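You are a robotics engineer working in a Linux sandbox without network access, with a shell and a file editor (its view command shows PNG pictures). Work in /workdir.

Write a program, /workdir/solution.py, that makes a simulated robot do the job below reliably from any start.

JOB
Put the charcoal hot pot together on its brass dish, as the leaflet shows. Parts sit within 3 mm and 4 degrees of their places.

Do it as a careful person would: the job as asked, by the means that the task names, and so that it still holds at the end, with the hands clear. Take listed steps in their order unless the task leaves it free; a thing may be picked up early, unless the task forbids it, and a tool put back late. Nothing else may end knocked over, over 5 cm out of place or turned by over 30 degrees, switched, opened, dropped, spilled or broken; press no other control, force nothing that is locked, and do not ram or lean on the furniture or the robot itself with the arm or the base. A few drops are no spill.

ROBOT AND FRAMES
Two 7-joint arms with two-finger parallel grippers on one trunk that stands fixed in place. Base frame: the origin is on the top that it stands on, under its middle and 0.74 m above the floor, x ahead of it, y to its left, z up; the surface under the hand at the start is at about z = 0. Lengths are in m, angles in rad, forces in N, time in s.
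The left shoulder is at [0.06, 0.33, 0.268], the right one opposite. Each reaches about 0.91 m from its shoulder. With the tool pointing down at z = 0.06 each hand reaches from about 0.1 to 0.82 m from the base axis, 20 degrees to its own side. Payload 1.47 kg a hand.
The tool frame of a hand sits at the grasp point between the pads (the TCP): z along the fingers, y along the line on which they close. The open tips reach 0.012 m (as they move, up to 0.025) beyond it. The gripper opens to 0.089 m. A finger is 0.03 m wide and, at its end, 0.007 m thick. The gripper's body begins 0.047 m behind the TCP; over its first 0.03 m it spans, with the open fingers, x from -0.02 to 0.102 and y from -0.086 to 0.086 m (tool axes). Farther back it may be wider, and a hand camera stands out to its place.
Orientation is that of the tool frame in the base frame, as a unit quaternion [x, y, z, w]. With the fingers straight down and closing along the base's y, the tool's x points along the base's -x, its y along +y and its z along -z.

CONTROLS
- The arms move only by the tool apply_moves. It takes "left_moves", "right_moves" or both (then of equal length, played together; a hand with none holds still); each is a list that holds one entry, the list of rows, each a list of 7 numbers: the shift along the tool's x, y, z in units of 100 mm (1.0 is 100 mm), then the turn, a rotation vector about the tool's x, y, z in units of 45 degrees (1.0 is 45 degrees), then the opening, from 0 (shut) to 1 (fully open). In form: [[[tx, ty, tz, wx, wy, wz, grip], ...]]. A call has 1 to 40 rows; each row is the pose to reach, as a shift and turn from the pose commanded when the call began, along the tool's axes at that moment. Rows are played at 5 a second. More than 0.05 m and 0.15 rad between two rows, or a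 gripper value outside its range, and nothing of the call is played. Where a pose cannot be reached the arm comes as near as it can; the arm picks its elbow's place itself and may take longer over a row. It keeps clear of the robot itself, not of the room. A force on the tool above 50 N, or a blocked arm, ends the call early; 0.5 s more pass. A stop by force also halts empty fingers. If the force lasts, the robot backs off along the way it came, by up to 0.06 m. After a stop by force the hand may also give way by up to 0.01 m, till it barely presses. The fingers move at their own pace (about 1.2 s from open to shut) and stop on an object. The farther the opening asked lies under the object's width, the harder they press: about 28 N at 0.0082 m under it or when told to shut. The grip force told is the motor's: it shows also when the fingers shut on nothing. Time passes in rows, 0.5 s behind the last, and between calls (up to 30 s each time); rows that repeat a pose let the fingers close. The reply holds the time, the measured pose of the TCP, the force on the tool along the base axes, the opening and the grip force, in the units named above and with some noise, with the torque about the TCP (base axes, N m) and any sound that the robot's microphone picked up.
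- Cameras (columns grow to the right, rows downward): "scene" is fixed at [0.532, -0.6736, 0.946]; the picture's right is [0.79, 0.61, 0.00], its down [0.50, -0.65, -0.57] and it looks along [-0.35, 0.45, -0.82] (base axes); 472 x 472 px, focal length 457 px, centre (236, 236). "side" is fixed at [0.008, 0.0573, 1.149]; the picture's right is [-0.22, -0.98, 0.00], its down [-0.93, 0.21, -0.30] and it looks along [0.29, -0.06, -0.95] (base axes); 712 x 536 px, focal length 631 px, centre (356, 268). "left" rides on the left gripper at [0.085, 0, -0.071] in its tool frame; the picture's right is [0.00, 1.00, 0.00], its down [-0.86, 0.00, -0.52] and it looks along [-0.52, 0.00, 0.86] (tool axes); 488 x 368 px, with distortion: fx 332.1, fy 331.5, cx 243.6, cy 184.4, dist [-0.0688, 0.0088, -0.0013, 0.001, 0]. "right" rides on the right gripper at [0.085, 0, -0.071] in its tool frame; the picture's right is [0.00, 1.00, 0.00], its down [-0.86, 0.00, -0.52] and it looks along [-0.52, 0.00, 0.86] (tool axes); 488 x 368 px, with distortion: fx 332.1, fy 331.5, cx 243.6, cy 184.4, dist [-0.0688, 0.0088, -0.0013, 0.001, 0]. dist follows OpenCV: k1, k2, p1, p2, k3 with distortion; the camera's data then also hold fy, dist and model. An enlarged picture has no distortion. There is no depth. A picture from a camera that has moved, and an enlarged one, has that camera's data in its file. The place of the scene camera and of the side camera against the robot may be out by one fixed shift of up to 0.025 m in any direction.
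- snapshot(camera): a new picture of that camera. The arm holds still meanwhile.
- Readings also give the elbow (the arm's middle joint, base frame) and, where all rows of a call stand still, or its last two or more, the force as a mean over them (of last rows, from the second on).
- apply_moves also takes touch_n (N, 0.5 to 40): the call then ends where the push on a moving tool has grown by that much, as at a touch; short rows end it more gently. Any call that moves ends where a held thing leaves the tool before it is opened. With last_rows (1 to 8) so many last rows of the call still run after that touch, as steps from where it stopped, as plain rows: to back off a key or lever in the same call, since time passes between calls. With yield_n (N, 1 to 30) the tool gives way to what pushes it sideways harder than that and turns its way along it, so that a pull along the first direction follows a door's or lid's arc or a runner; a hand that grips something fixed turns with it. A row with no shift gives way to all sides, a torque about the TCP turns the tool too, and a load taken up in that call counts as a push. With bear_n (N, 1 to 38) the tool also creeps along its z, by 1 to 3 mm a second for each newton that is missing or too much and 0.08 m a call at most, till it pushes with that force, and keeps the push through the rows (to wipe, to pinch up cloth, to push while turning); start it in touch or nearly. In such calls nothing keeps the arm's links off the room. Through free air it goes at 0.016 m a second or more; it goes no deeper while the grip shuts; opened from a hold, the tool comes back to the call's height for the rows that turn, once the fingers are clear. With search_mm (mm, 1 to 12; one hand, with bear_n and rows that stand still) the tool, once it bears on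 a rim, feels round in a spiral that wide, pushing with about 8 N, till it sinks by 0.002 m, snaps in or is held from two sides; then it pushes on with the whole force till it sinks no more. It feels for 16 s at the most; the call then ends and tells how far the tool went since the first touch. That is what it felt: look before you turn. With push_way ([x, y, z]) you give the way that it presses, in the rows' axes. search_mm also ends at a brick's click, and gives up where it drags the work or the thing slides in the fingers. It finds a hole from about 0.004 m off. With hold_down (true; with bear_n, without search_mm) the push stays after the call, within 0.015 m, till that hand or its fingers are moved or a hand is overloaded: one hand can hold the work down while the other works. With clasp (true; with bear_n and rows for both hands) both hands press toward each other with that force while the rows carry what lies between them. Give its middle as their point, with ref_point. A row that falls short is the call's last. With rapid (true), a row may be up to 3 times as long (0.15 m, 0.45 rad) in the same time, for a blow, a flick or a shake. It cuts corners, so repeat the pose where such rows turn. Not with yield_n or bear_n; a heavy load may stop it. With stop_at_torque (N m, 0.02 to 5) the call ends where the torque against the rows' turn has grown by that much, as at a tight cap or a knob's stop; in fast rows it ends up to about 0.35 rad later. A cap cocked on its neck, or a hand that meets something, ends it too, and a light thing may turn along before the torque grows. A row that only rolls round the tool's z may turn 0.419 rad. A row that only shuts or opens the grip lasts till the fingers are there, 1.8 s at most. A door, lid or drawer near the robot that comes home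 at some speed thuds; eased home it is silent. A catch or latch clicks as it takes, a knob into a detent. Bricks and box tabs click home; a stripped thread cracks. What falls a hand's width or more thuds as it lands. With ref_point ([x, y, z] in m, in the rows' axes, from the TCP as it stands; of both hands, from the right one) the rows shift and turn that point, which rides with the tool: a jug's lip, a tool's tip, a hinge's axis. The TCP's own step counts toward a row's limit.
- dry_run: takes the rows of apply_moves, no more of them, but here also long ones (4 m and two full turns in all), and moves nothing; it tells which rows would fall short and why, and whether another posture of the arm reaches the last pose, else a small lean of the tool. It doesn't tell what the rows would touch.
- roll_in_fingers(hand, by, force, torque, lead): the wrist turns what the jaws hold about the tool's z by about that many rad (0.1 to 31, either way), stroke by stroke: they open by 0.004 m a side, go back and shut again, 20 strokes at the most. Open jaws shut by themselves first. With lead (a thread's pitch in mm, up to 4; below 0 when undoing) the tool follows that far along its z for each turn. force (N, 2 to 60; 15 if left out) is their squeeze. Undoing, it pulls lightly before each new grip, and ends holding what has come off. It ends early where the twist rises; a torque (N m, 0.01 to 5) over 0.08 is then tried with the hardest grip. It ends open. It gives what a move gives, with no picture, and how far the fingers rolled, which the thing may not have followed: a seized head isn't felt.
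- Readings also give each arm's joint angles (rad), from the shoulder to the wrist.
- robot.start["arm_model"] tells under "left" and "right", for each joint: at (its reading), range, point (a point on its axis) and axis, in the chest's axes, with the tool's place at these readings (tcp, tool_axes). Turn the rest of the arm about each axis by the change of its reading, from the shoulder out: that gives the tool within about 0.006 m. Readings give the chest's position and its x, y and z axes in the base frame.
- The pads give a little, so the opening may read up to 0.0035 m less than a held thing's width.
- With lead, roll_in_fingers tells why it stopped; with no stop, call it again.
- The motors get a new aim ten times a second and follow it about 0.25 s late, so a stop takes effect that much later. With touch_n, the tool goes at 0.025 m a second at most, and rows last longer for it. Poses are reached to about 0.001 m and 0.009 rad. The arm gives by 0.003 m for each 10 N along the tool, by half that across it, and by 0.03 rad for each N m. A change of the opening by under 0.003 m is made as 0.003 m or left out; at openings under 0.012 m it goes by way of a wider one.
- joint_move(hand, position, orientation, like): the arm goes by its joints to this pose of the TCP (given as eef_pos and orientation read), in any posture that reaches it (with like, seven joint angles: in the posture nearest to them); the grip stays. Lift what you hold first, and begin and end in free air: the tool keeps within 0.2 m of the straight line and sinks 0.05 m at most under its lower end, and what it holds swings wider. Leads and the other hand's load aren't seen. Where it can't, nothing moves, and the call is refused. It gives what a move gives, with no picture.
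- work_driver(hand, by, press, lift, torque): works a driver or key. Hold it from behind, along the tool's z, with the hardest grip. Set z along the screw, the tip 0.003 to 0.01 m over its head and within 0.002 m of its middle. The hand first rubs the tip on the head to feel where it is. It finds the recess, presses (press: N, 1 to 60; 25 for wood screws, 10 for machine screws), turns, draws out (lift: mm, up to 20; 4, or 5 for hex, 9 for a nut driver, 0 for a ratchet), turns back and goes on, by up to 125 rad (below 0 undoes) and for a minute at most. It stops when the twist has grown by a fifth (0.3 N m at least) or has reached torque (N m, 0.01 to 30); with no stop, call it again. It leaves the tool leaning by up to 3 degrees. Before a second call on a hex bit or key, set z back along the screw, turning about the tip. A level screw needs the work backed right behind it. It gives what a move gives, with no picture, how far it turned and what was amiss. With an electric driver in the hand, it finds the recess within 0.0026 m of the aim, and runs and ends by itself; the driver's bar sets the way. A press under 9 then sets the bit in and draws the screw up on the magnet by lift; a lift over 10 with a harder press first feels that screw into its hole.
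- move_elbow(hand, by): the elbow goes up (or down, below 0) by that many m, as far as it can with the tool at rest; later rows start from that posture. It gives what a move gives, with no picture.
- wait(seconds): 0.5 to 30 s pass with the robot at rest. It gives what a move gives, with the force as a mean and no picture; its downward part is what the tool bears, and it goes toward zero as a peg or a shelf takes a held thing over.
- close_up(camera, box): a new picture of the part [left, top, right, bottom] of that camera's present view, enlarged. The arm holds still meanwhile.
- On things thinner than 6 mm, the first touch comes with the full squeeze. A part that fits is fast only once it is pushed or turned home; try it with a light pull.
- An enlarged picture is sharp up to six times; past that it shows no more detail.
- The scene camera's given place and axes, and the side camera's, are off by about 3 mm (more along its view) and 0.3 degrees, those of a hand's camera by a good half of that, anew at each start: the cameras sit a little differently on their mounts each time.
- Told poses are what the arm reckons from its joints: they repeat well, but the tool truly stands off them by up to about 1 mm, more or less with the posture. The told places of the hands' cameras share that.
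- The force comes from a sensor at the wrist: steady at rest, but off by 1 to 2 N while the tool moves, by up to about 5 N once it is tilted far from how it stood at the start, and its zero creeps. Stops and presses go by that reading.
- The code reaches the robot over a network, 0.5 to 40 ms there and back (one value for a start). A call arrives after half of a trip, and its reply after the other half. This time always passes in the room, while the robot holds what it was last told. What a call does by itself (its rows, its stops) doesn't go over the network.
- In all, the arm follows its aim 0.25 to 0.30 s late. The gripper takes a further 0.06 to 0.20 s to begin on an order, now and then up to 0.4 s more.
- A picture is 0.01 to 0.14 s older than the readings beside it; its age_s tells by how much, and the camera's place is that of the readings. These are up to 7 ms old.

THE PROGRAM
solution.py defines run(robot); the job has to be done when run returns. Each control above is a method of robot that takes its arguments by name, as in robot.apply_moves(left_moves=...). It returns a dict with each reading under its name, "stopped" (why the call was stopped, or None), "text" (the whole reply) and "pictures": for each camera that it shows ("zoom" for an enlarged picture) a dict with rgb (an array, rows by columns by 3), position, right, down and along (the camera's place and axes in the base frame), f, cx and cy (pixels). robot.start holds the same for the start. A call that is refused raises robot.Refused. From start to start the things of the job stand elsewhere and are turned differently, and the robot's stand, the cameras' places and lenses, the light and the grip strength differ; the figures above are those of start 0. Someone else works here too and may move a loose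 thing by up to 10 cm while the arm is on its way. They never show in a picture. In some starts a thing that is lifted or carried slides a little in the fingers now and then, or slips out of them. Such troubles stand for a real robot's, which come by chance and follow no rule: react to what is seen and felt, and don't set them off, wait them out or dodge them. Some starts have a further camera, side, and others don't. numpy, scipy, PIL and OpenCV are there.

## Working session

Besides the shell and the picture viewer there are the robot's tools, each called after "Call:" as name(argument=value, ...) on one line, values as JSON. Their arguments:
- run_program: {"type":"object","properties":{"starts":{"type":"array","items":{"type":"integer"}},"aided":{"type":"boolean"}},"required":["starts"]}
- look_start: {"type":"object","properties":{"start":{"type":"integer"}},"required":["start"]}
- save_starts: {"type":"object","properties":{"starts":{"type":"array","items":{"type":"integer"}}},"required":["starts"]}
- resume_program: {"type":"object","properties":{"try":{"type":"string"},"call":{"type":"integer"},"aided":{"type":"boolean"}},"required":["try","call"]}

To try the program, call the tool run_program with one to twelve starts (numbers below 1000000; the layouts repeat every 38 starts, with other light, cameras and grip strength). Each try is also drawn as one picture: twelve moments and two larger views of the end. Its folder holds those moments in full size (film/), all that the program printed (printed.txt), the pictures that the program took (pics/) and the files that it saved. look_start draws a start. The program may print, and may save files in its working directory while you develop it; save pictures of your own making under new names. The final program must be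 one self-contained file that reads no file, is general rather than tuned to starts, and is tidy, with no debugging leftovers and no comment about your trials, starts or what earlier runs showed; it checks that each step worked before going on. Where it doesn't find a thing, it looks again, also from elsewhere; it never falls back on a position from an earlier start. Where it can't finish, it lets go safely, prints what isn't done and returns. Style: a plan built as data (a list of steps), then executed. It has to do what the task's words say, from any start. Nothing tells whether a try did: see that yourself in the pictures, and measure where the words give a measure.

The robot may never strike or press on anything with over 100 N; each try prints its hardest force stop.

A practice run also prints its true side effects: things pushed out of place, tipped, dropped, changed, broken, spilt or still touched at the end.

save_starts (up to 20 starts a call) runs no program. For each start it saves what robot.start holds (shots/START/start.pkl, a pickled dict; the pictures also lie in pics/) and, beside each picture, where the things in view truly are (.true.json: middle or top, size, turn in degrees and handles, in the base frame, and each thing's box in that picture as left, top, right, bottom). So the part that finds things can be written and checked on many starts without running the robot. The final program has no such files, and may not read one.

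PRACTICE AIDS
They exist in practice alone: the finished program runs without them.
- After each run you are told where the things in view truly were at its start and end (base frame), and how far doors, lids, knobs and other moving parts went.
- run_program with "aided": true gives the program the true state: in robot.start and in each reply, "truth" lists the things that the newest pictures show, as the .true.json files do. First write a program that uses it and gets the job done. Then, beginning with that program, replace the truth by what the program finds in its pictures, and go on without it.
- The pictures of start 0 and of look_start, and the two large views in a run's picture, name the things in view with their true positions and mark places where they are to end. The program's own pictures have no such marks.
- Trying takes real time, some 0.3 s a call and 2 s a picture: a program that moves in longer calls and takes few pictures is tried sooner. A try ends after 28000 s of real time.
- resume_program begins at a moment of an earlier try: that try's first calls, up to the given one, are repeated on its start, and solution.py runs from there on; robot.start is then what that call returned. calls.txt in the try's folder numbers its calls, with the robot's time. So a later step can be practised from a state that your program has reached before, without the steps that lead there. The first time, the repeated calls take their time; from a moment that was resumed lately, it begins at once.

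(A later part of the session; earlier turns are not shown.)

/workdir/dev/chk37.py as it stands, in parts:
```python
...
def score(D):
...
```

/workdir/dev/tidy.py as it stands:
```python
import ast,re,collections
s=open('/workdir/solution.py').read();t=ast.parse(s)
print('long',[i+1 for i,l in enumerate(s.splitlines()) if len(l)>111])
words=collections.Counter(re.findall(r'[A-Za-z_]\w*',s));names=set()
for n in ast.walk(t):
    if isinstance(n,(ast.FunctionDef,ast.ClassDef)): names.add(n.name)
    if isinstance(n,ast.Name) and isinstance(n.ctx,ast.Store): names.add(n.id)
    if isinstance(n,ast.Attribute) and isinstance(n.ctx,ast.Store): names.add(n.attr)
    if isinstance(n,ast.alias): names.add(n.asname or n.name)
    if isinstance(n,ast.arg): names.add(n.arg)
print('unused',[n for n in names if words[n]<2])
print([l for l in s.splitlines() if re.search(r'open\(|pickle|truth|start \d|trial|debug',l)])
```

View /workdir/dev/m.png

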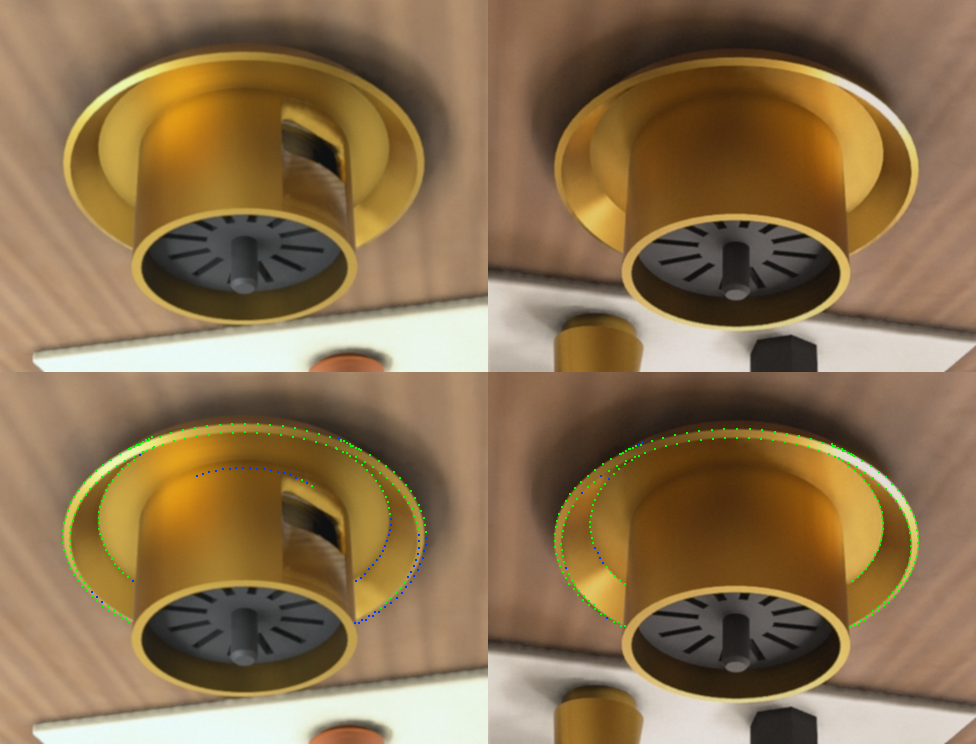

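```bash
cd /workdir && cmp solution.py dev/final_b.py && echo same && wc -l solution.py && python dev/tidy.py; ls; cat dev/chk37.py | head -60
```

```text
same
1762 solution.py
long []
unused []
['    def in_the_open(self, arm, pose):', '        start, end = self.in_the_open(arm, arm.pose), self.in_the_open(arm, goal)']
dev
pics
runs
shots
solution.py
start0
summ.py
import numpy as np
N='dish pan stand grate briq pot div lid pipe cap'.split();Z=dict(zip(N,(10,18,36,60,71,117,94,141,191,227)));F=dict(grate=30,briq=60,pot=180,div=120,lid=180)
B=dict(pan='dish',stand='dish',grate='stand',briq='stand',pot='stand',div='pot',lid='pot',pipe='pot',cap='pipe')
def score(D):
  for s,r in D.items():
    P=dict(zip(N,r));X={};ang=[]
    for n,p in P.items():
        if p is None: continue
        X[n]=np.array(p[:2],float)
        if n=='div': a=np.radians(p[2]);X[n]-=18.3*np.array([-np.sin(a),np.cos(a)])
        if n in F: ang.append(abs((p[2]-P['stand'][2]+F[n]/2)%F[n]-F[n]/2))
    print(s,f"from dish axis {max(np.linalg.norm(x-X['dish']) for x in X.values()):.1f} mm, from base {max(np.linalg.norm(x-X[B[n]]) for n,x in X.items() if n in B):.1f} mm, {max(ang):.0f} deg",'not listed:',[n for n in N if P[n] is None])
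if __name__=='__main__': score({
228:[(394,-50),(393,-50),(394,-50,-56),None,(394,-51,-117),(393,-50,-56),None,(394,-51,123),(393,-50),(392,-50)],
229:[(362,119),(362,119),(363,119,50),(362,119,-160),(363,119,170),(363,119,-129),(348,131,50),(363,119,51),(363,120),(363,120)],
230:[(278,-162),(278,-161),(277,-163,-128),(278,-162,51),(277,-161,111),(278,-163,-126),(262,-169,113),(278,-163,-127),(277,-163),(277,-163)],
231:[(428,-203),(428,-203),(428,-204,170),(428,-203,-160),None,(429,-203,-10),(425,-221,170),(428,-203,-10),(428,-203),(428,-202)],
232:[(393,-195),(394,-195),(394,-195,-83),(394,-195,157),(394,-195,37),(394,-194,97),None,(393,-194,-83),(394,-195),(394,-195)],
233:[(385,0),(385,-1),(384,-1,4),(384,0,4),(384,-1,-116),(384,-1,-176),(401,-9,-116),(385,-1,-176),(385,-1),(384,0)],
234:[(403,-161),(403,-161),(403,-161,86),(403,-161,-64),(403,-161,-155),(404,-161,-95),(411,-178,-155),(404,-162,-95),(403,-161),(403,-162)],
235:[(400,-50),(400,-49),(400,-50,79),(400,-50,-161),(401,-50,19),(401,-49,-101),(406,-67,-162),(401,-50,78),(400,-49),(400,-49)],
236:[(406,-46),(406,-46),(407,-47,125),None,(406,-47,-56),(407,-47,-55),(423,-54,-115),(407,-46,125),(406,-46),(406,-46)],
237:[(362,-166),(363,-167),(362,-166,-47),None,(362,-167,-48),(364,-166,-48),(345,-161,72),(362,-167,-47),(363,-166),(362,-166)],
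238:[(312,-206),(312,-206),(312,-205,61),(312,-205,-29),(312,-206,121),(312,-206,62),(328,-197,-59),(312,-206,-119),(312,-206),(312,-206)],
239:[(412,-164),(413,-165),(412,-164,131),(412,-165,11),(412,-165,71),(414,-163,-49),None,(412,-164,131),(413,-164),(413,-164)]})
```

```bash
cd /workdir && sed -n 1,330p solution.py
```

```text
"""Assemble the charcoal hot pot on its brass dish.

The hand cameras find each part by fitting its known shape to the edges in the pictures.
One hand fetches a part while the other watches it being lined up over its seat.
PLAN, near the end of the file, lists the steps; run() carries them out.
"""
import itertools
from collections import namedtuple
from contextlib import suppress
from functools import lru_cache

import cv2
import numpy as np
from scipy.spatial.transform import Rotation

MM = 0.001
DEG = np.pi / 180
UP = np.array([0.0, 0.0, 1.0])


class Trouble(Exception):
    """A step did not go as meant; it may be tried again."""


class OutOfReach(Trouble):
    """A hand cannot get to where it is wanted."""


class NotFound(Trouble):
    """A search of the whole table has not turned a thing up."""


class NoGrasp(Trouble):
    """A part lies so that no hand can take it to where it is wanted."""


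# ---------------------------------------------------------------- poses (4 x 4 matrices)

def frame(position=(0, 0, 0), turn=(0, 0, 0)):
    pose = np.eye(4)
    pose[:3, :3] = cv2.Rodrigues(np.array(turn, float))[0]
    pose[:3, 3] = position
    return pose


def spun(angle):
    return frame(turn=(0, 0, angle))


def pitched(angle):
    return frame(turn=(0, angle, 0))


def lifted(pose, rise):
    return frame(rise * UP) @ pose


def inverse(pose):
    return np.linalg.inv(pose)


def apply(pose, points):
    return points @ pose[:3, :3].T + pose[:3, 3]


def length(vector):
    return np.linalg.norm(vector, axis=-1)


def unit(vector):
    return vector / np.maximum(length(vector), 1e-12)[..., None]


def wrap(angle, period=2 * np.pi):
    return (angle + period / 2) % period - period / 2


def bearing(vector):
    return np.arctan2(vector[1], vector[0])


def heading(angle):
    return np.array([np.cos(angle), np.sin(angle), 0.0])


def around(count):
    return np.arange(count) * 2 * np.pi / count


def turn_of(pose):
    return Rotation.from_matrix(pose[:3, :3]).as_rotvec()


def is_near(pose, other, shift, turn):
    miss = inverse(pose) @ other
    return length(miss[:3, 3]) < shift and length(turn_of(miss)) < turn


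def swing(start, end):
    """The shortest rotation (as a vector) that takes one direction to another."""
    axis = np.cross(start, end)
    return unit(axis) * np.arctan2(length(axis), start @ end)


def tilt_of(pose):
    return np.arccos(np.clip(pose[2, 2], -1, 1))


def yaw_of(pose):
    return np.arctan2(pose[1, 0] - pose[0, 1], pose[0, 0] + pose[1, 1])


FLIP = frame(turn=(np.pi, 0, 0))


def pointing_down(position, yaw, pitch=0.0):
    """A tool pose with the fingers down and the camera on the side that yaw names."""
    return frame(position, (0, 0, yaw)) @ FLIP @ pitched(pitch)


# ---------------------------------------------------------------- shapes (given in mm)

COLOURS = "bcds"  # brass, copper, dark, steel


class Outline:
    """A table of the signed distance to a polygon."""
    CELL = 0.25 * MM

    def __init__(self, corners):
        self.low = corners.min(0) - 30 * MM
        self.size = ((corners.max(0) + 30 * MM - self.low) / self.CELL).astype(int)
        inside = np.zeros(self.size[::-1], np.uint8)
        cells = np.round((corners - self.low) / self.CELL * 16).astype(np.int32)
        cv2.fillPoly(inside, [cells], 1, shift=4)
        self.table = self.CELL * (cv2.distanceTransform(1 - inside, cv2.DIST_L2, 5)
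                                  - cv2.distanceTransform(inside, cv2.DIST_L2, 5) + inside)

    def distance(self, a, b):
        i, j = (a - self.low[0]) / self.CELL + 0.5, (b - self.low[1]) / self.CELL + 0.5
        column, row = np.clip(i, 0, self.size[0] - 1), np.clip(j, 0, self.size[1] - 1)
        beyond = np.maximum(np.abs(i - column), np.abs(j - row)) * self.CELL
        return self.table[row.astype(int), column.astype(int)] + beyond


def ring(radius, z, step=3 * MM):
    """Samples of a level circle, as rows of point and tangent."""
    a = around(int(np.clip(2 * np.pi * radius / step, 12, 108)))
    return np.c_[radius * np.cos(a), radius * np.sin(a), z + 0 * a, -np.sin(a), np.cos(a), 0 * a]


def line(start, end, step=3 * MM):
    count = max(1, round(length(end - start) / step))
    share = (np.arange(count)[:, None] + 0.5) / count
    return np.c_[start + share * (end - start), np.tile(unit(end - start), (count, 1))]


def loop(corners):
    return np.vstack([line(a, b) for a, b in zip(corners, np.roll(corners, -1, 0))])


def moved_edges(pose, edges):
    return np.c_[apply(pose, edges[:, :3]), edges[:, 3:] @ pose[:3, :3].T]


class Lathe:
    """A profile (r, z) turned about the z axis; smooth corners show no edge."""

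    def __init__(self, profile, colours, smooth=()):
        corners = np.array(profile) * MM
        self.sides = list(zip(corners, np.roll(corners, -1, 0)))
        on_axis = corners[0, 0] == 0
        self.outline = Outline(np.vstack([corners, corners[::-1] * (-1, 1)]) if on_axis else corners)
        self.edges = np.vstack([ring(r, z) for k, (r, z) in enumerate(corners) if r and k not in smooth])
        skin = [(ring(r, z, 5 * MM)[:, :3], COLOURS.index(colour))
                for (a, b), colour in zip(self.sides, itertools.cycle(colours))
                for r, z in line(a, b, 4 * MM)[:, :2] if r > 0]
        self.skin = np.vstack([points for points, _ in skin])
        self.colours = np.concatenate([[colour] * len(points) for points, colour in skin])

    def distance(self, points):
        x, y = points[..., 0], points[..., 1]
        return self.outline.distance(np.sqrt(x * x + y * y), points[..., 2])

    def contours(self, eye):
        """The lines along which the outer walls turn away from the eye."""
        for (r0, z0), (r1, z1) in self.sides:
            if z1 - z0 > 3 * MM:
                cosine = (r0 + (r1 - r0) * (eye[2] - z0) / (z1 - z0)) / max(length(eye[:2]), 1e-9)
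                for side in (-1, 1) if abs(cosine) < 1 else ():
                    out = heading(bearing(eye) + side * np.arccos(cosine))
                    yield line(r0 * out + z0 * UP, r1 * out + z1 * UP)


class Plate:
    """A polygon in the x-y plane, with a thickness."""

    def __init__(self, polygon, thickness, colour):
        corners = np.array(polygon) * MM
        self.half = thickness * MM / 2
        self.outline = Outline(corners)
        low, high = (np.c_[corners, np.full(len(corners), z)] for z in (-self.half, self.half))
        posts = [line(a, b) for a, b in zip(low, high)] if thickness > 8 else []
        self.edges = np.vstack([loop(low), loop(high)] + posts)
        (x0, y0), (x1, y1) = corners.min(0), corners.max(0)
        grid = np.mgrid[x0:x1:4 * MM, y0:y1:4 * MM, 0:1].reshape(3, -1).T
        grid = grid[self.outline.distance(grid[:, 0], grid[:, 1]) < -MM]
        walls = [loop(low)[:, :3] + rise for rise in line(0 * UP, 2 * self.half * UP, 5 * MM)[:, :3]]
        self.skin = np.vstack([grid - self.half * UP, grid + self.half * UP] + walls)
        self.colours = np.full(len(self.skin), COLOURS.index(colour))

    def distance(self, points):
        return np.maximum(self.outline.distance(points[..., 0], points[..., 1]),
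                          np.abs(points[..., 2]) - self.half)

    def contours(self, eye):
        return ()


class Wire:
    """A round wire bent along a polygon in the x-y plane."""

    def __init__(self, polygon, radius, colour):
        corners = np.array(polygon) * MM
        self.radius, self.outline = radius * MM, Outline(corners)
        self.core = loop(np.c_[corners, np.zeros(len(corners))])
        self.edges, self.skin = np.zeros((0, 6)), self.core[:, :3] + self.radius * UP
        self.colours = np.full(len(self.skin), COLOURS.index(colour))

    def distance(self, points):
        return np.hypot(self.outline.distance(points[..., 0], points[..., 1]), points[..., 2]) - self.radius

    def contours(self, eye):
        across = self.radius * unit(np.cross(self.core[:, 3:], eye - self.core[:, :3]))
        return [self.core + side * np.c_[across, 0 * across] for side in (-1, 1)]


class Moved:
    """A solid at a pose."""

    def __init__(self, solid, pose):
        self.solid, self.pose, self.into = solid, pose, inverse(pose)
        self.edges, self.skin = moved_edges(pose, solid.edges), apply(pose, solid.skin)
        self.colours = solid.colours

    def distance(self, points):
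        return self.solid.distance(apply(self.into, points))

    def contours(self, eye):
        return [moved_edges(self.pose, edges) for edges in self.solid.contours(apply(self.into, eye))]


class Shape:
    """A rigid union of solids. It looks the same in `fold` turns about z (0: in all)."""

    def __init__(self, name, solids, marks=(), fold=0):
        self.name, self.solids, self.fold = name, solids, fold
        self.edges = np.vstack([solid.edges for solid in solids] + list(marks))
        self.skin = np.vstack([solid.skin for solid in solids])
        self.colours = np.concatenate([solid.colours for solid in solids])
        self.cloud = np.vstack([self.edges[:, :3], self.skin[::3]])
        low, high = self.cloud.min(0), self.cloud.max(0)
        self.middle = (low[2] + high[2]) / 2 * UP
        self.height = high[2]
        self.radius = length(self.cloud[:, :2]).max()
        self.bound = length(self.cloud - self.middle).max()

    def distance(self, points):
        return np.minimum.reduce([solid.distance(points) for solid in self.solids])

    def hides(self, points, eye):
        """Which points have this shape between them and the eye (all in its own frame)."""
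        rays = unit(eye - points)
        along = ((self.middle - points) * rays).sum(1)
        half = np.sqrt(np.maximum(self.bound ** 2 - length(self.middle - points) ** 2 + along ** 2, 0))
        gone = np.maximum(along - half, 0.7 * MM)
        end = np.minimum(along + half, length(eye - points))
        hidden = np.zeros(len(points), bool)
        active = np.flatnonzero(gone < end)
        while len(active):
            steps = gone[active, None] + np.arange(6) * 1.2 * MM
            gaps = self.distance(points[active, None] + steps[..., None] * rays[active, None])
            hidden[active] = gaps.min(1) < -0.2 * MM
            gone[active] = steps[:, -1] + np.maximum(gaps[:, -1], 1.2 * MM)
            active = active[~hidden[active] & (gone[active] < end[active])]
        return hidden

    def lines_from(self, eye):
        return np.vstack([self.edges] + [lines for solid in self.solids for lines in solid.contours(eye)])

    def edges_from(self, eye):
        edges = self.lines_from(eye)
        return edges[~self.hides(edges[:, :3], eye)]

    def skin_from(self, eye):
        """Up to 120 points of the surface that face the eye, and their colours."""
        facing = self.distance(self.skin + 3 * MM * unit(eye - self.skin))
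        picked = np.flatnonzero(facing >= min(1.2 * MM, np.quantile(facing, 0.9)))
        picked = picked[::len(picked) // 120 + 1]
        picked = picked[~self.hides(self.skin[picked], eye)]
        return self.skin[picked], self.colours[picked]


Body = namedtuple("Body", "shape pose")


def middle_of(body):
    return apply(body.pose, body.shape.middle)


def cloud_of(body):
    return apply(body.pose, body.shape.cloud)


def nudged(body, step):
    """The body, shifted and turned about its middle by a step of six numbers."""
    middle = middle_of(body)
    return Body(body.shape, frame(middle + step[:3], step[3:]) @ frame(-middle) @ body.pose)


def turned_over(body):
    return nudged(body, np.r_[0, 0, 0, np.pi * body.pose[:3, 1]])


def step_between(body, other):
    return np.r_[middle_of(other) - middle_of(body), turn_of(other.pose @ inverse(body.pose))]


def clearance(points, bodies, enough=0.03):
    """The least distance from the points to the bodies, up to `enough`."""
```

Call:
run_program(starts=[240,241,242,243,244,245,246,247,248,249,250,251])

```text
start 240: the program ran to its end; ended at 1018 s after 559 calls; force stops 0; side effects: none; picture: runs/038_start240/film.png
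truly, at the start (base frame, m): brass dish middle [0.321, -0.151, 0.01], turned 69.0 degrees; ash pan middle [0.154, 0.017, 0.013], turned 103.0 degrees; brass fire stand middle [0.199, 0.207, 0.041], turned -173.0 degrees; iron grate middle [0.194, -0.349, 0.024], turned -34.0 degrees; charcoal briquette middle [0.366, 0.059, 0.03], turned -69.0 degrees; copper hot pot middle [0.43, 0.244, 0.07], turned -17.0 degrees; broth divider middle [0.232, -0.605, 0.031], turned 78.0 degrees; copper ring lid middle [0.502, -0.572, 0.031], turned 52.0 degrees; chimney pipe middle [0.438, 0.05, 0.036], turned -87.0 degrees; damper cap middle [0.354, -0.336, 0.027], turned 147.0 degrees; white board middle [0.348, 0.161, 0.005], turned -87.0 degrees; hot pot leaflet middle [0.646, -0.176, 0.133], turned -89.0 degrees; cream board middle [0.363, -0.48, 0.005], turned -90.0 degrees
truly, at the end (base frame, m): brass dish middle [0.321, -0.151, 0.01], turned 69.0 degrees; ash pan middle [0.321, -0.151, 0.018], turned 103.0 degrees; brass fire stand middle [0.321, -0.151, 0.036], turned -142.0 degrees; iron grate middle [0.322, -0.151, 0.06], turned 9.0 degrees; charcoal briquette middle [0.322, -0.15, 0.071], turned -82.0 degrees; copper hot pot middle [0.32, -0.152, 0.117], turned -142.0 degrees; broth divider middle [0.332, -0.165, 0.094], turned -144.0 degrees; copper ring lid middle [0.322, -0.153, 0.141], turned -142.0 degrees; chimney pipe middle [0.321, -0.152, 0.191], turned -127.0 degrees; damper cap middle [0.322, -0.152, 0.227], turned -172.0 degrees; cream board middle [0.363, -0.48, 0.005], turned -90.0 degrees; white board middle [0.348, 0.161, 0.005], turned -87.0 degrees; bamboo tray middle [0.528, 0.5, 0.011], turned -90.0 degrees
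fit the chimney pipe: the left hand was stopped in row 20 (left hand): the held thing left the tool; the commanded pose is now the measured one
fit the chimney pipe: the ring lid does not sit in its place
The hot pot is put together.

start 241: the program ran to its end; ended at 715 s after 397 calls; force stops 0; side effects: none; picture: runs/038_start241/film.png
truly, at the start (base frame, m): brass dish middle [0.4, 0.234, 0.01], turned -1.0 degrees; ash pan middle [0.182, 0.385, 0.019], turned 176.0 degrees; brass fire stand middle [0.272, 0.609, 0.041], turned -176.0 degrees; iron grate middle [0.137, 0.072, 0.015], turned 135.0 degrees; charcoal briquette middle [0.304, 0.391, 0.03], turned -155.0 degrees; copper hot pot middle [0.501, 0.6, 0.07], turned 173.0 degrees; broth divider middle [0.192, -0.14, 0.031], turned -143.0 degrees; copper ring lid middle [0.42, -0.236, 0.032], turned 67.0 degrees; chimney pipe middle [0.485, 0.412, 0.036], turned 147.0 degrees; damper cap middle [0.393, 0.056, 0.027], turned -26.0 degrees; cream board middle [0.347, -0.081, 0.005], turned -89.0 degrees; white board middle [0.363, 0.54, 0.005], turned -90.0 degrees; hot pot leaflet middle [0.638, 0.23, 0.133], turned -90.0 degrees
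truly, at the end (base frame, m): brass dish middle [0.4, 0.234, 0.01], turned -1.0 degrees; ash pan middle [0.4, 0.234, 0.018], turned 115.0 degrees; brass fire stand middle [0.4, 0.233, 0.036], turned 124.0 degrees; iron grate middle [0.4, 0.234, 0.06], turned -176.0 degrees; charcoal briquette middle [0.4, 0.233, 0.071], turned -176.0 degrees; copper hot pot middle [0.4, 0.234, 0.117], turned 124.0 degrees; broth divider middle [0.385, 0.224, 0.094], turned 124.0 degrees; copper ring lid middle [0.4, 0.233, 0.141], turned 124.0 degrees; chimney pipe middle [0.4, 0.234, 0.191], turned 120.0 degrees; damper cap middle [0.4, 0.234, 0.227], turned -109.0 degrees; cream board middle [0.347, -0.081, 0.005], turned -89.0 degrees; white board middle [0.363, 0.54, 0.005], turned -90.0 degrees; bamboo tray middle [0.528, 0.9, 0.011], turned -90.0 degrees
The hot pot is put together.

start 242: the program ran to its end; ended at 774 s after 433 calls; force stops 0; side effects: none; picture: runs/038_start242/film.png
truly, at the start (base frame, m): brass dish middle [0.395, -0.169, 0.01], turned -86.0 degrees; ash pan middle [0.162, 0.037, 0.013], turned 0.0 degrees; brass fire stand middle [0.242, 0.19, 0.041], turned 4.0 degrees; iron grate middle [0.235, -0.321, 0.025], turned 86.0 degrees; charcoal briquette middle [0.355, -0.034, 0.026], turned 65.0 degrees; copper hot pot middle [0.425, 0.185, 0.07], turned -90.0 degrees; broth divider middle [0.193, -0.492, 0.031], turned -169.0 degrees; copper ring lid middle [0.469, -0.57, 0.032], turned -75.0 degrees; chimney pipe middle [0.448, 0.025, 0.036], turned -90.0 degrees; damper cap middle [0.341, -0.356, 0.027], turned 106.0 degrees; cream board middle [0.359, -0.479, 0.005], turned -87.0 degrees; white board middle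 [0.363, 0.14, 0.005], turned -90.0 degrees; hot pot leaflet middle [0.646, -0.157, 0.133], turned -92.0 degrees
truly, at the end (base frame, m): brass dish middle [0.395, -0.169, 0.01], turned -86.0 degrees; ash pan middle [0.395, -0.169, 0.018], turned 3.0 degrees; brass fire stand middle [0.395, -0.169, 0.036], turned 3.0 degrees; iron grate middle [0.395, -0.169, 0.06], turned 123.0 degrees; charcoal briquette middle [0.396, -0.169, 0.071], turned 63.0 degrees; copper hot pot middle [0.395, -0.169, 0.117], turned -176.0 degrees; broth divider middle [0.411, -0.177, 0.094], turned -116.0 degrees; copper ring lid middle [0.396, -0.169, 0.141], turned 3.0 degrees; chimney pipe middle [0.395, -0.169, 0.191], turned -116.0 degrees; damper cap middle [0.395, -0.169, 0.227], turned 138.0 degrees; cream board middle [0.359, -0.479, 0.005], turned -87.0 degrees; white board middle [0.363, 0.14, 0.005], turned -90.0 degrees; bamboo tray middle [0.528, 0.5, 0.011], turned -90.0 degrees
fit the iron grate: the right hand was stopped in row 4 (right hand): the held thing left the tool; the commanded pose is now the measured one
The hot pot is put together.

start 243: the program ran to its end; ended at 731 s after 403 calls; force stops 0; side effects: none; picture: runs/038_start243/film.png
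truly, at the start (base frame, m): brass dish middle [0.381, -0.075, 0.01], turned -90.0 degrees; ash pan middle [0.217, 0.115, 0.023], turned -61.0 degrees; brass fire stand middle [0.216, 0.242, 0.041], turned -88.0 degrees; iron grate middle [0.189, -0.257, 0.023], turned -31.0 degrees; charcoal briquette middle [0.392, 0.102, 0.03], turned -136.0 degrees; copper hot pot middle [0.439, 0.328, 0.07], turned 100.0 degrees; broth divider middle [0.194, -0.521, 0.026], turned 141.0 degrees; copper ring lid middle [0.412, -0.512, 0.032], turned 14.0 degrees; chimney pipe middle [0.488, 0.11, 0.036], turned 61.0 degrees; damper cap middle [0.447, -0.23, 0.027], turned -165.0 degrees; white board middle [0.36, 0.252, 0.005], turned -89.0 degrees; hot pot leaflet middle [0.638, -0.07, 0.133], turned -90.0 degrees; cream board middle [0.363, -0.38, 0.005], turned -90.0 degrees
truly, at the end (base frame, m): brass dish middle [0.381, -0.075, 0.01], turned -90.0 degrees; ash pan middle [0.381, -0.075, 0.018], turned -61.0 degrees; brass fire stand middle [0.38, -0.074, 0.036], turned -177.0 degrees; iron grate middle [0.38, -0.075, 0.06], turned 3.0 degrees; charcoal briquette middle [0.38, -0.075, 0.071], turned -117.0 degrees; copper hot pot middle [0.38, -0.075, 0.117], turned 4.0 degrees; broth divider middle [0.365, -0.067, 0.094], turned 63.0 degrees; copper ring lid middle [0.38, -0.075, 0.141], turned 3.0 degrees; chimney pipe middle [0.38, -0.075, 0.191], turned 34.0 degrees; damper cap middle [0.38, -0.075, 0.227], turned -130.0 degrees; white board middle [0.36, 0.252, 0.005], turned -89.0 degrees; cream board middle [0.363, -0.38, 0.005], turned -90.0 degrees; bamboo tray middle [0.528, 0.6, 0.011], turned -90.0 degrees
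The hot pot is put together.

start 244: the program ran to its end; ended at 774 s after 425 calls; force stops 0; side effects: none; picture: runs/038_start244/film.png
truly, at the start (base frame, m): brass dish middle [0.337, -0.084, 0.01], turned -170.0 degrees; ash pan middle [0.16, 0.167, 0.013], turned -119.0 degrees; brass fire stand middle [0.229, 0.315, 0.041], turned 50.0 degrees; iron grate middle [0.231, -0.365, 0.025], turned 80.0 degrees; charcoal briquette middle [0.34, 0.134, 0.03], turned -91.0 degrees; copper hot pot middle [0.434, 0.331, 0.07], turned -113.0 degrees; broth divider middle [0.217, -0.524, 0.029], turned -95.0 degrees; copper ring lid middle [0.511, -0.474, 0.032], turned -61.0 degrees; chimney pipe middle [0.44, 0.138, 0.036], turned -91.0 degrees; damper cap middle [0.483, -0.27, 0.027], turned 33.0 degrees; white board middle [0.357, 0.254, 0.005], turned -91.0 degrees; hot pot leaflet middle [0.637, -0.028, 0.133], turned -89.0 degrees; cream board middle [0.36, -0.41, 0.005], turned -89.0 degrees
truly, at the end (base frame, m): brass dish middle [0.337, -0.084, 0.01], turned -170.0 degrees; ash pan middle [0.336, -0.085, 0.018], turned -119.0 degrees; brass fire stand middle [0.336, -0.084, 0.036], turned -70.0 degrees; iron grate middle [0.337, -0.085, 0.06], turned 140.0 degrees; charcoal briquette middle [0.336, -0.085, 0.071], turned -70.0 degrees; copper hot pot middle [0.336, -0.085, 0.117], turned -70.0 degrees; broth divider middle [0.333, -0.103, 0.094], turned 170.0 degrees; copper ring lid middle [0.335, -0.085, 0.141], turned -70.0 degrees; chimney pipe middle [0.336, -0.085, 0.191], turned -130.0 degrees; damper cap middle [0.336, -0.084, 0.227], turned 50.0 degrees; white board middle [0.357, 0.254, 0.005], turned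 -91.0 degrees; cream board middle [0.36, -0.41, 0.005], turned -89.0 degrees; bamboo tray middle [0.528, 0.6, 0.011], turned -90.0 degrees
The hot pot is put together.

start 245: the program ran to its end; ended at 739 s after 406 calls; force stops 0; side effects: none; picture: runs/038_start245/film.png
truly, at the start (base frame, m): brass dish middle [0.343, -0.062, 0.01], turned -79.0 degrees; ash pan middle [0.125, 0.15, 0.019], turned -64.0 degrees; brass fire stand middle [0.22, 0.36, 0.041], turned 81.0 degrees; iron grate middle [0.281, -0.242, 0.025], turned 168.0 degrees; charcoal briquette middle [0.322, 0.107, 0.03], turned 94.0 degrees; copper hot pot middle [0.496, 0.277, 0.07], turned -172.0 degrees; broth divider middle [0.203, -0.455, 0.029], turned -57.0 degrees; copper ring lid middle [0.507, -0.443, 0.032], turned -134.0 degrees; chimney pipe middle [0.397, 0.129, 0.036], turned -101.0 degrees; damper cap middle [0.415, -0.267, 0.027], turned -21.0 degrees; hot pot leaflet middle [0.64, -0.059, 0.133], turned -90.0 degrees; white board middle [0.335, 0.257, 0.005], turned -101.0 degrees; cream board middle [0.363, -0.38, 0.005], turned -90.0 degrees
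truly, at the end (base frame, m): brass dish middle [0.343, -0.062, 0.01], turned -79.0 degrees; brass fire stand middle [0.343, -0.061, 0.036], turned -68.0 degrees; iron grate middle [0.343, -0.061, 0.06], turned -158.0 degrees; charcoal briquette middle [0.343, -0.061, 0.071], turned -8.0 degrees; copper hot pot middle [0.344, -0.062, 0.117], turned -68.0 degrees; broth divider middle [0.33, -0.05, 0.094], turned 52.0 degrees; copper ring lid middle [0.343, -0.062, 0.141], turned -68.0 degrees; chimney pipe middle [0.344, -0.062, 0.191], turned -140.0 degrees; damper cap middle [0.343, -0.061, 0.227], turned -5.0 degrees; cream board middle [0.363, -0.38, 0.005], turned -90.0 degrees; white board middle [0.335, 0.257, 0.005], turned -101.0 degrees; bamboo tray middle [0.528, 0.6, 0.011], turned -90.0 degrees
The hot pot is put together.

start 246: the program ran to its end; ended at 963 s after 535 calls; force stops 0; side effects: none; picture: runs/038_start246/film.png
truly, at the start (base frame, m): brass dish middle [0.416, -0.162, 0.01], turned -96.0 degrees; ash pan middle [0.209, -0.004, 0.023], turned 58.0 degrees; brass fire stand middle [0.187, 0.221, 0.039], turned 60.0 degrees; iron grate middle [0.194, -0.347, 0.025], turned 10.0 degrees; charcoal briquette middle [0.306, -0.015, 0.03], turned 19.0 degrees; copper hot pot middle [0.488, 0.249, 0.07], turned 34.0 degrees; broth divider middle [0.201, -0.563, 0.029], turned -58.0 degrees; copper ring lid middle [0.486, -0.564, 0.029], turned 73.0 degrees; chimney pipe middle [0.438, -0.053, 0.032], turned 111.0 degrees; damper cap middle [0.38, -0.356, 0.027], turned -91.0 degrees; hot pot leaflet middle [0.642, -0.183, 0.133], turned -89.0 degrees; white board middle [0.363, 0.14, 0.005], turned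 -90.0 degrees; cream board middle [0.348, -0.439, 0.005], turned -90.0 degrees
truly, at the end (base frame, m): brass dish middle [0.416, -0.162, 0.01], turned -96.0 degrees; ash pan middle [0.416, -0.162, 0.018], turned 89.0 degrees; brass fire stand middle [0.416, -0.162, 0.036], turned 79.0 degrees; iron grate middle [0.416, -0.163, 0.06], turned 49.0 degrees; charcoal briquette middle [0.416, -0.162, 0.071], turned 21.0 degrees; copper hot pot middle [0.416, -0.163, 0.117], turned 80.0 degrees; broth divider middle [0.429, -0.148, 0.094], turned -41.0 degrees; copper ring lid middle [0.416, -0.163, 0.141], turned 80.0 degrees; chimney pipe middle [0.416, -0.162, 0.191], turned -140.0 degrees; damper cap middle [0.417, -0.162, 0.227], turned -74.0 degrees; white board middle [0.363, 0.14, 0.005], turned -90.0 degrees; cream board middle [0.348, -0.439, 0.005], turned -90.0 degrees; bamboo tray middle [0.528, 0.5, 0.011], turned -90.0 degrees
fit the fire stand: the left hand was stopped in row 9 (left hand): the held thing left the tool; the commanded pose is now the measured one
fit the fire stand: the left hand was stopped in row 1 (left hand): the held thing left the tool; the commanded pose is now the measured one
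The hot pot is put together.

start 247: the program ran to its end; ended at 734 s after 404 calls; force stops 0; side effects: none; picture: runs/038_start247/film.png
truly, at the start (base frame, m): brass dish middle [0.358, -0.082, 0.01], turned 28.0 degrees; ash pan middle [0.223, 0.135, 0.023], turned -120.0 degrees; brass fire stand middle [0.211, 0.318, 0.041], turned 51.0 degrees; iron grate middle [0.187, -0.283, 0.025], turned 90.0 degrees; charcoal briquette middle [0.316, 0.104, 0.03], turned -40.0 degrees; copper hot pot middle [0.509, 0.282, 0.07], turned -179.0 degrees; broth divider middle [0.218, -0.45, 0.031], turned -64.0 degrees; copper ring lid middle [0.489, -0.467, 0.031], turned 20.0 degrees; chimney pipe middle [0.448, 0.083, 0.036], turned -91.0 degrees; damper cap middle [0.348, -0.26, 0.027], turned 101.0 degrees; white board middle [0.363, 0.24, 0.005], turned -90.0 degrees; cream board middle [0.344, -0.379, 0.005], turned -89.0 degrees; hot pot leaflet middle [0.644, -0.042, 0.133], turned -88.0 degrees
truly, at the end (base frame, m): brass dish middle [0.358, -0.082, 0.01], turned 28.0 degrees; ash pan middle [0.358, -0.082, 0.018], turned -121.0 degrees; brass fire stand middle [0.358, -0.082, 0.036], turned -7.0 degrees; iron grate middle [0.358, -0.082, 0.06], turned 113.0 degrees; charcoal briquette middle [0.358, -0.082, 0.071], turned -68.0 degrees; copper hot pot middle [0.357, -0.082, 0.117], turned 174.0 degrees; broth divider middle [0.341, -0.089, 0.094], turned 113.0 degrees; copper ring lid middle [0.357, -0.081, 0.141], turned 173.0 degrees; chimney pipe middle [0.357, -0.082, 0.191], turned -128.0 degrees; damper cap middle [0.357, -0.082, 0.227], turned 125.0 degrees; white board middle [0.363, 0.24, 0.005], turned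 -90.0 degrees; cream board middle [0.344, -0.379, 0.005], turned -89.0 degrees; bamboo tray middle [0.528, 0.6, 0.011], turned -90.0 degrees
The hot pot is put together.

start 248: the program ran to its end; ended at 739 s after 407 calls; force stops 0; side effects: none; picture: runs/038_start248/film.png
truly, at the start (base frame, m): brass dish middle [0.296, -0.218, 0.01], turned -89.0 degrees; ash pan middle [0.138, -0.059, 0.02], turned 126.0 degrees; brass fire stand middle [0.208, 0.151, 0.041], turned -173.0 degrees; iron grate middle [0.105, -0.484, 0.02], turned -137.0 degrees; charcoal briquette middle [0.283, -0.062, 0.03], turned -170.0 degrees; copper hot pot middle [0.441, 0.146, 0.07], turned 167.0 degrees; broth divider middle [0.142, -0.671, 0.029], turned -128.0 degrees; copper ring lid middle [0.479, -0.592, 0.031], turned -164.0 degrees; chimney pipe middle [0.375, -0.039, 0.036], turned 52.0 degrees; damper cap middle [0.374, -0.382, 0.023], turned 54.0 degrees; hot pot leaflet middle [0.598, -0.242, 0.133], turned -89.0 degrees; cream board middle [0.31, -0.556, 0.005], turned -88.0 degrees; white board middle [0.313, 0.09, 0.005], turned -90.0 degrees
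truly, at the end (base frame, m): brass dish middle [0.296, -0.218, 0.01], turned -89.0 degrees; ash pan middle [0.296, -0.219, 0.018], turned 124.0 degrees; brass fire stand middle [0.297, -0.219, 0.036], turned -173.0 degrees; iron grate middle [0.296, -0.218, 0.06], turned -54.0 degrees; charcoal briquette middle [0.296, -0.218, 0.071], turned -174.0 degrees; copper hot pot middle [0.297, -0.218, 0.117], turned -174.0 degrees; broth divider middle [0.299, -0.235, 0.094], turned -174.0 degrees; copper ring lid middle [0.297, -0.218, 0.141], turned 6.0 degrees; chimney pipe middle [0.297, -0.218, 0.191], turned 30.0 degrees; damper cap middle [0.297, -0.217, 0.227], turned 122.0 degrees; cream board middle [0.31, -0.556, 0.005], turned -88.0 degrees; white board middle [0.313, 0.09, 0.005], turned -90.0 degrees; bamboo tray middle [0.478, 0.45, 0.011], turned -90.0 degrees
The hot pot is put together.

start 249: the program ran to its end; ended at 794 s after 434 calls; force stops 0; side effects: none; picture: runs/038_start249/film.png
truly, at the start (base frame, m): brass dish middle [0.378, -0.141, 0.01], turned 32.0 degrees; ash pan middle [0.149, 0.059, 0.013], turned 165.0 degrees; brass fire stand middle [0.189, 0.237, 0.041], turned -105.0 degrees; iron grate middle [0.182, -0.403, 0.022], turned 15.0 degrees; charcoal briquette middle [0.492, 0.045, 0.03], turned -80.0 degrees; copper hot pot middle [0.483, 0.229, 0.07], turned -111.0 degrees; broth divider middle [0.225, -0.59, 0.033], turned 157.0 degrees; copper ring lid middle [0.495, -0.542, 0.032], turned -149.0 degrees; chimney pipe middle [0.421, 0.031, 0.036], turned 3.0 degrees; damper cap middle [0.463, -0.367, 0.027], turned -66.0 degrees; white board middle [0.351, 0.166, 0.005], turned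 -88.0 degrees; hot pot leaflet middle [0.642, -0.15, 0.133], turned -92.0 degrees; cream board middle [0.361, -0.472, 0.005], turned -91.0 degrees
truly, at the end (base frame, m): brass dish middle [0.378, -0.141, 0.01], turned 32.0 degrees; ash pan middle [0.378, -0.14, 0.018], turned 165.0 degrees; brass fire stand middle [0.379, -0.141, 0.036], turned 135.0 degrees; iron grate middle [0.379, -0.141, 0.06], turned 75.0 degrees; charcoal briquette middle [0.379, -0.142, 0.071], turned -165.0 degrees; copper hot pot middle [0.378, -0.141, 0.117], turned 135.0 degrees; broth divider middle [0.396, -0.146, 0.094], turned -105.0 degrees; copper ring lid middle [0.379, -0.141, 0.141], turned -45.0 degrees; chimney pipe middle [0.378, -0.141, 0.191], turned -13.0 degrees; damper cap middle [0.378, -0.141, 0.227], turned -19.0 degrees; cream board middle [0.361, -0.472, 0.005], turned -91.0 degrees; white board middle [0.351, 0.166, 0.005], turned -88.0 degrees; bamboo tray middle [0.528, 0.5, 0.011], turned -90.0 degrees
The hot pot is put together.

start 250: the program ran to its end; ended at 804 s after 451 calls; force stops 1, the hardest at 50 N; side effects: none; picture: runs/038_start250/film.png
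truly, at the start (base frame, m): brass dish middle [0.355, -0.08, 0.01], turned -99.0 degrees; ash pan middle [0.136, 0.124, 0.013], turned 29.0 degrees; brass fire stand middle [0.236, 0.355, 0.041], turned 77.0 degrees; iron grate middle [0.189, -0.282, 0.025], turned -4.0 degrees; charcoal briquette middle [0.319, 0.122, 0.03], turned -95.0 degrees; copper hot pot middle [0.484, 0.328, 0.07], turned -52.0 degrees; broth divider middle [0.213, -0.485, 0.029], turned -70.0 degrees; copper ring lid middle [0.438, -0.444, 0.032], turned 81.0 degrees; chimney pipe middle [0.418, 0.092, 0.036], turned 140.0 degrees; damper cap middle [0.418, -0.274, 0.027], turned -168.0 degrees; hot pot leaflet middle [0.63, -0.11, 0.133], turned -90.0 degrees; white board middle [0.344, 0.241, 0.005], turned -95.0 degrees; cream board middle [0.338, -0.404, 0.005], turned -82.0 degrees
truly, at the end (base frame, m): brass dish middle [0.355, -0.08, 0.01], turned -99.0 degrees; brass fire stand middle [0.355, -0.08, 0.036], turned 77.0 degrees; iron grate middle [0.354, -0.08, 0.06], turned 17.0 degrees; charcoal briquette middle [0.355, -0.08, 0.071], turned -43.0 degrees; copper hot pot middle [0.354, -0.079, 0.117], turned -104.0 degrees; broth divider middle [0.367, -0.065, 0.094], turned -44.0 degrees; copper ring lid middle [0.355, -0.078, 0.141], turned 78.0 degrees; chimney pipe middle [0.354, -0.08, 0.191], turned 163.0 degrees; damper cap middle [0.354, -0.079, 0.227], turned -150.0 degrees; cream board middle [0.338, -0.404, 0.005], turned -82.0 degrees; white board middle [0.328, 0.226, 0.005], turned -90.0 degrees; bamboo tray middle [0.528, 0.6, 0.011], turned -90.0 degrees
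fit the copper pot: the copper pot has moved
The hot pot is put together.

start 251: the program ran to its end; ended at 758 s after 415 calls; force stops 0; side effects: none; picture: runs/038_start251/film.png
truly, at the start (base frame, m): brass dish middle [0.333, -0.186, 0.01], turned -101.0 degrees; ash pan middle [0.158, -0.011, 0.013], turned -25.0 degrees; brass fire stand middle [0.245, 0.244, 0.041], turned -80.0 degrees; iron grate middle [0.143, -0.442, 0.021], turned -72.0 degrees; charcoal briquette middle [0.327, -0.033, 0.026], turned 17.0 degrees; copper hot pot middle [0.462, 0.229, 0.07], turned 114.0 degrees; broth divider middle [0.215, -0.629, 0.029], turned 26.0 degrees; copper ring lid middle [0.479, -0.552, 0.032], turned -94.0 degrees; chimney pipe middle [0.481, 0.006, 0.036], turned -40.0 degrees; damper cap middle [0.32, -0.375, 0.027], turned 60.0 degrees; cream board middle [0.333, -0.474, 0.005], turned -88.0 degrees; hot pot leaflet middle [0.65, -0.202, 0.133], turned -91.0 degrees; white board middle [0.363, 0.14, 0.005], turned -90.0 degrees
truly, at the end (base frame, m): brass dish middle [0.333, -0.186, 0.01], turned -101.0 degrees; ash pan middle [0.333, -0.186, 0.018], turned -25.0 degrees; brass fire stand middle [0.333, -0.186, 0.036], turned -139.0 degrees; iron grate middle [0.333, -0.186, 0.06], turned 41.0 degrees; charcoal briquette middle [0.334, -0.186, 0.071], turned 101.0 degrees; copper hot pot middle [0.335, -0.187, 0.117], turned 40.0 degrees; broth divider middle [0.34, -0.169, 0.094], turned -19.0 degrees; copper ring lid middle [0.335, -0.188, 0.141], turned -140.0 degrees; chimney pipe middle [0.334, -0.187, 0.191], turned -59.0 degrees; damper cap middle [0.334, -0.186, 0.227], turned 104.0 degrees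; white board middle [0.363, 0.14, 0.005], turned -90.0 degrees; cream board middle [0.333, -0.474, 0.005], turned -88.0 degrees; bamboo tray middle [0.528, 0.5, 0.011], turned -90.0 degrees
The hot pot is put together.
```

```bash
cd /workdir/dev && cat > chk38.py <<'E'
from chk37 import score
score({
240:[(321,-151),(321,-151),(321,-151,-142),(322,-151,9),(322,-150,-82),(320,-152,-142),(332,-165,-144),(322,-153,-142),(321,-152),(322,-152)],
241:[(400,234),(400,234),(400,233,124),(400,234,-176),(400,233,-176),(400,234,124),(385,224,124),(400,233,124),(400,234),(400,234)],
242:[(395,-169),(395,-169),(395,-169,3),(395,-169,123),(396,-169,63),(395,-169,-176),(411,-177,-116),(396,-169,3),(395,-169),(395,-169)],
243:[(381,-75),(381,-75),(380,-74,-177),(380,-75,3),(380,-75,-117),(380,-75,4),(365,-67,63),(380,-75,3),(380,-75),(380,-75)],
244:[(337,-84),(336,-85),(336,-84,-70),(337,-85,140),(336,-85,-70),(336,-85,-70),(333,-103,170),(335,-85,-70),(336,-85),(336,-84)],
245:[(343,-62),None,(343,-61,-68),(343,-61,-158),(343,-61,-8),(344,-62,-68),(330,-50,52),(343,-62,-68),(344,-62),(343,-61)],
246:[(416,-162),(416,-162),(416,-162,79),(416,-163,49),(416,-162,21),(416,-163,80),(429,-148,-41),(416,-163,80),(416,-162),(417,-162)],
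247:[(358,-82),(358,-82),(358,-82,-7),(358,-82,113),(358,-82,-68),(357,-82,174),(341,-89,113),(357,-81,173),(357,-82),(357,-82)],
248:[(296,-218),(296,-219),(297,-219,-173),(296,-218,-54),(296,-218,-174),(297,-218,-174),(299,-235,-174),(297,-218,6),(297,-218),(297,-217)],
249:[(378,-141),(378,-140),(379,-141,135),(379,-141,75),(379,-142,-165),(378,-141,135),(396,-146,-105),(379,-141,-45),(378,-141),(378,-141)],
250:[(355,-80),None,(355,-80,77),(354,-80,17),(355,-80,-43),(354,-79,-104),(367,-65,-44),(355,-78,78),(354,-80),(354,-79)],
251:[(333,-186),(333,-186),(333,-186,-139),(333,-186,41),(334,-186,101),(335,-187,40),(340,-169,-19),(335,-188,-140),(334,-187),(334,-186)]})
E
python chk38.py; cd ..; cat runs/038_start250/printed.txt; grep -n -i "stop" runs/038_start250/calls.txt | head; head -5 runs/038_start250/calls.txt | cut -c1-300
```

```text
240 from dish axis 2.2 mm, from base 2.2 mm, 2 deg not listed: []
241 from dish axis 1.0 mm, from base 1.0 mm, 0 deg not listed: []
242 from dish axis 1.0 mm, from base 1.0 mm, 1 deg not listed: []
243 from dish axis 1.4 mm, from base 1.4 mm, 1 deg not listed: []
244 from dish axis 2.2 mm, from base 1.4 mm, 0 deg not listed: []
245 from dish axis 1.6 mm, from base 1.4 mm, 0 deg not listed: ['pan']
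246 from dish axis 1.0 mm, from base 1.5 mm, 2 deg not listed: []
247 from dish axis 1.4 mm, from base 1.0 mm, 1 deg not listed: []
248 from dish axis 1.6 mm, from base 1.4 mm, 1 deg not listed: []
249 from dish axis 1.4 mm, from base 1.0 mm, 0 deg not listed: []
250 from dish axis 2.0 mm, from base 1.4 mm, 1 deg not listed: ['pan']
251 from dish axis 2.8 mm, from base 2.2 mm, 1 deg not listed: []
fit the copper pot: the copper pot has moved
The hot pot is put together.
1 4.6 s apply_moves
2 8.5 s apply_moves
3 9.7 s move_elbow
4 14.3 s apply_moves
5 18.2 s apply_moves
```

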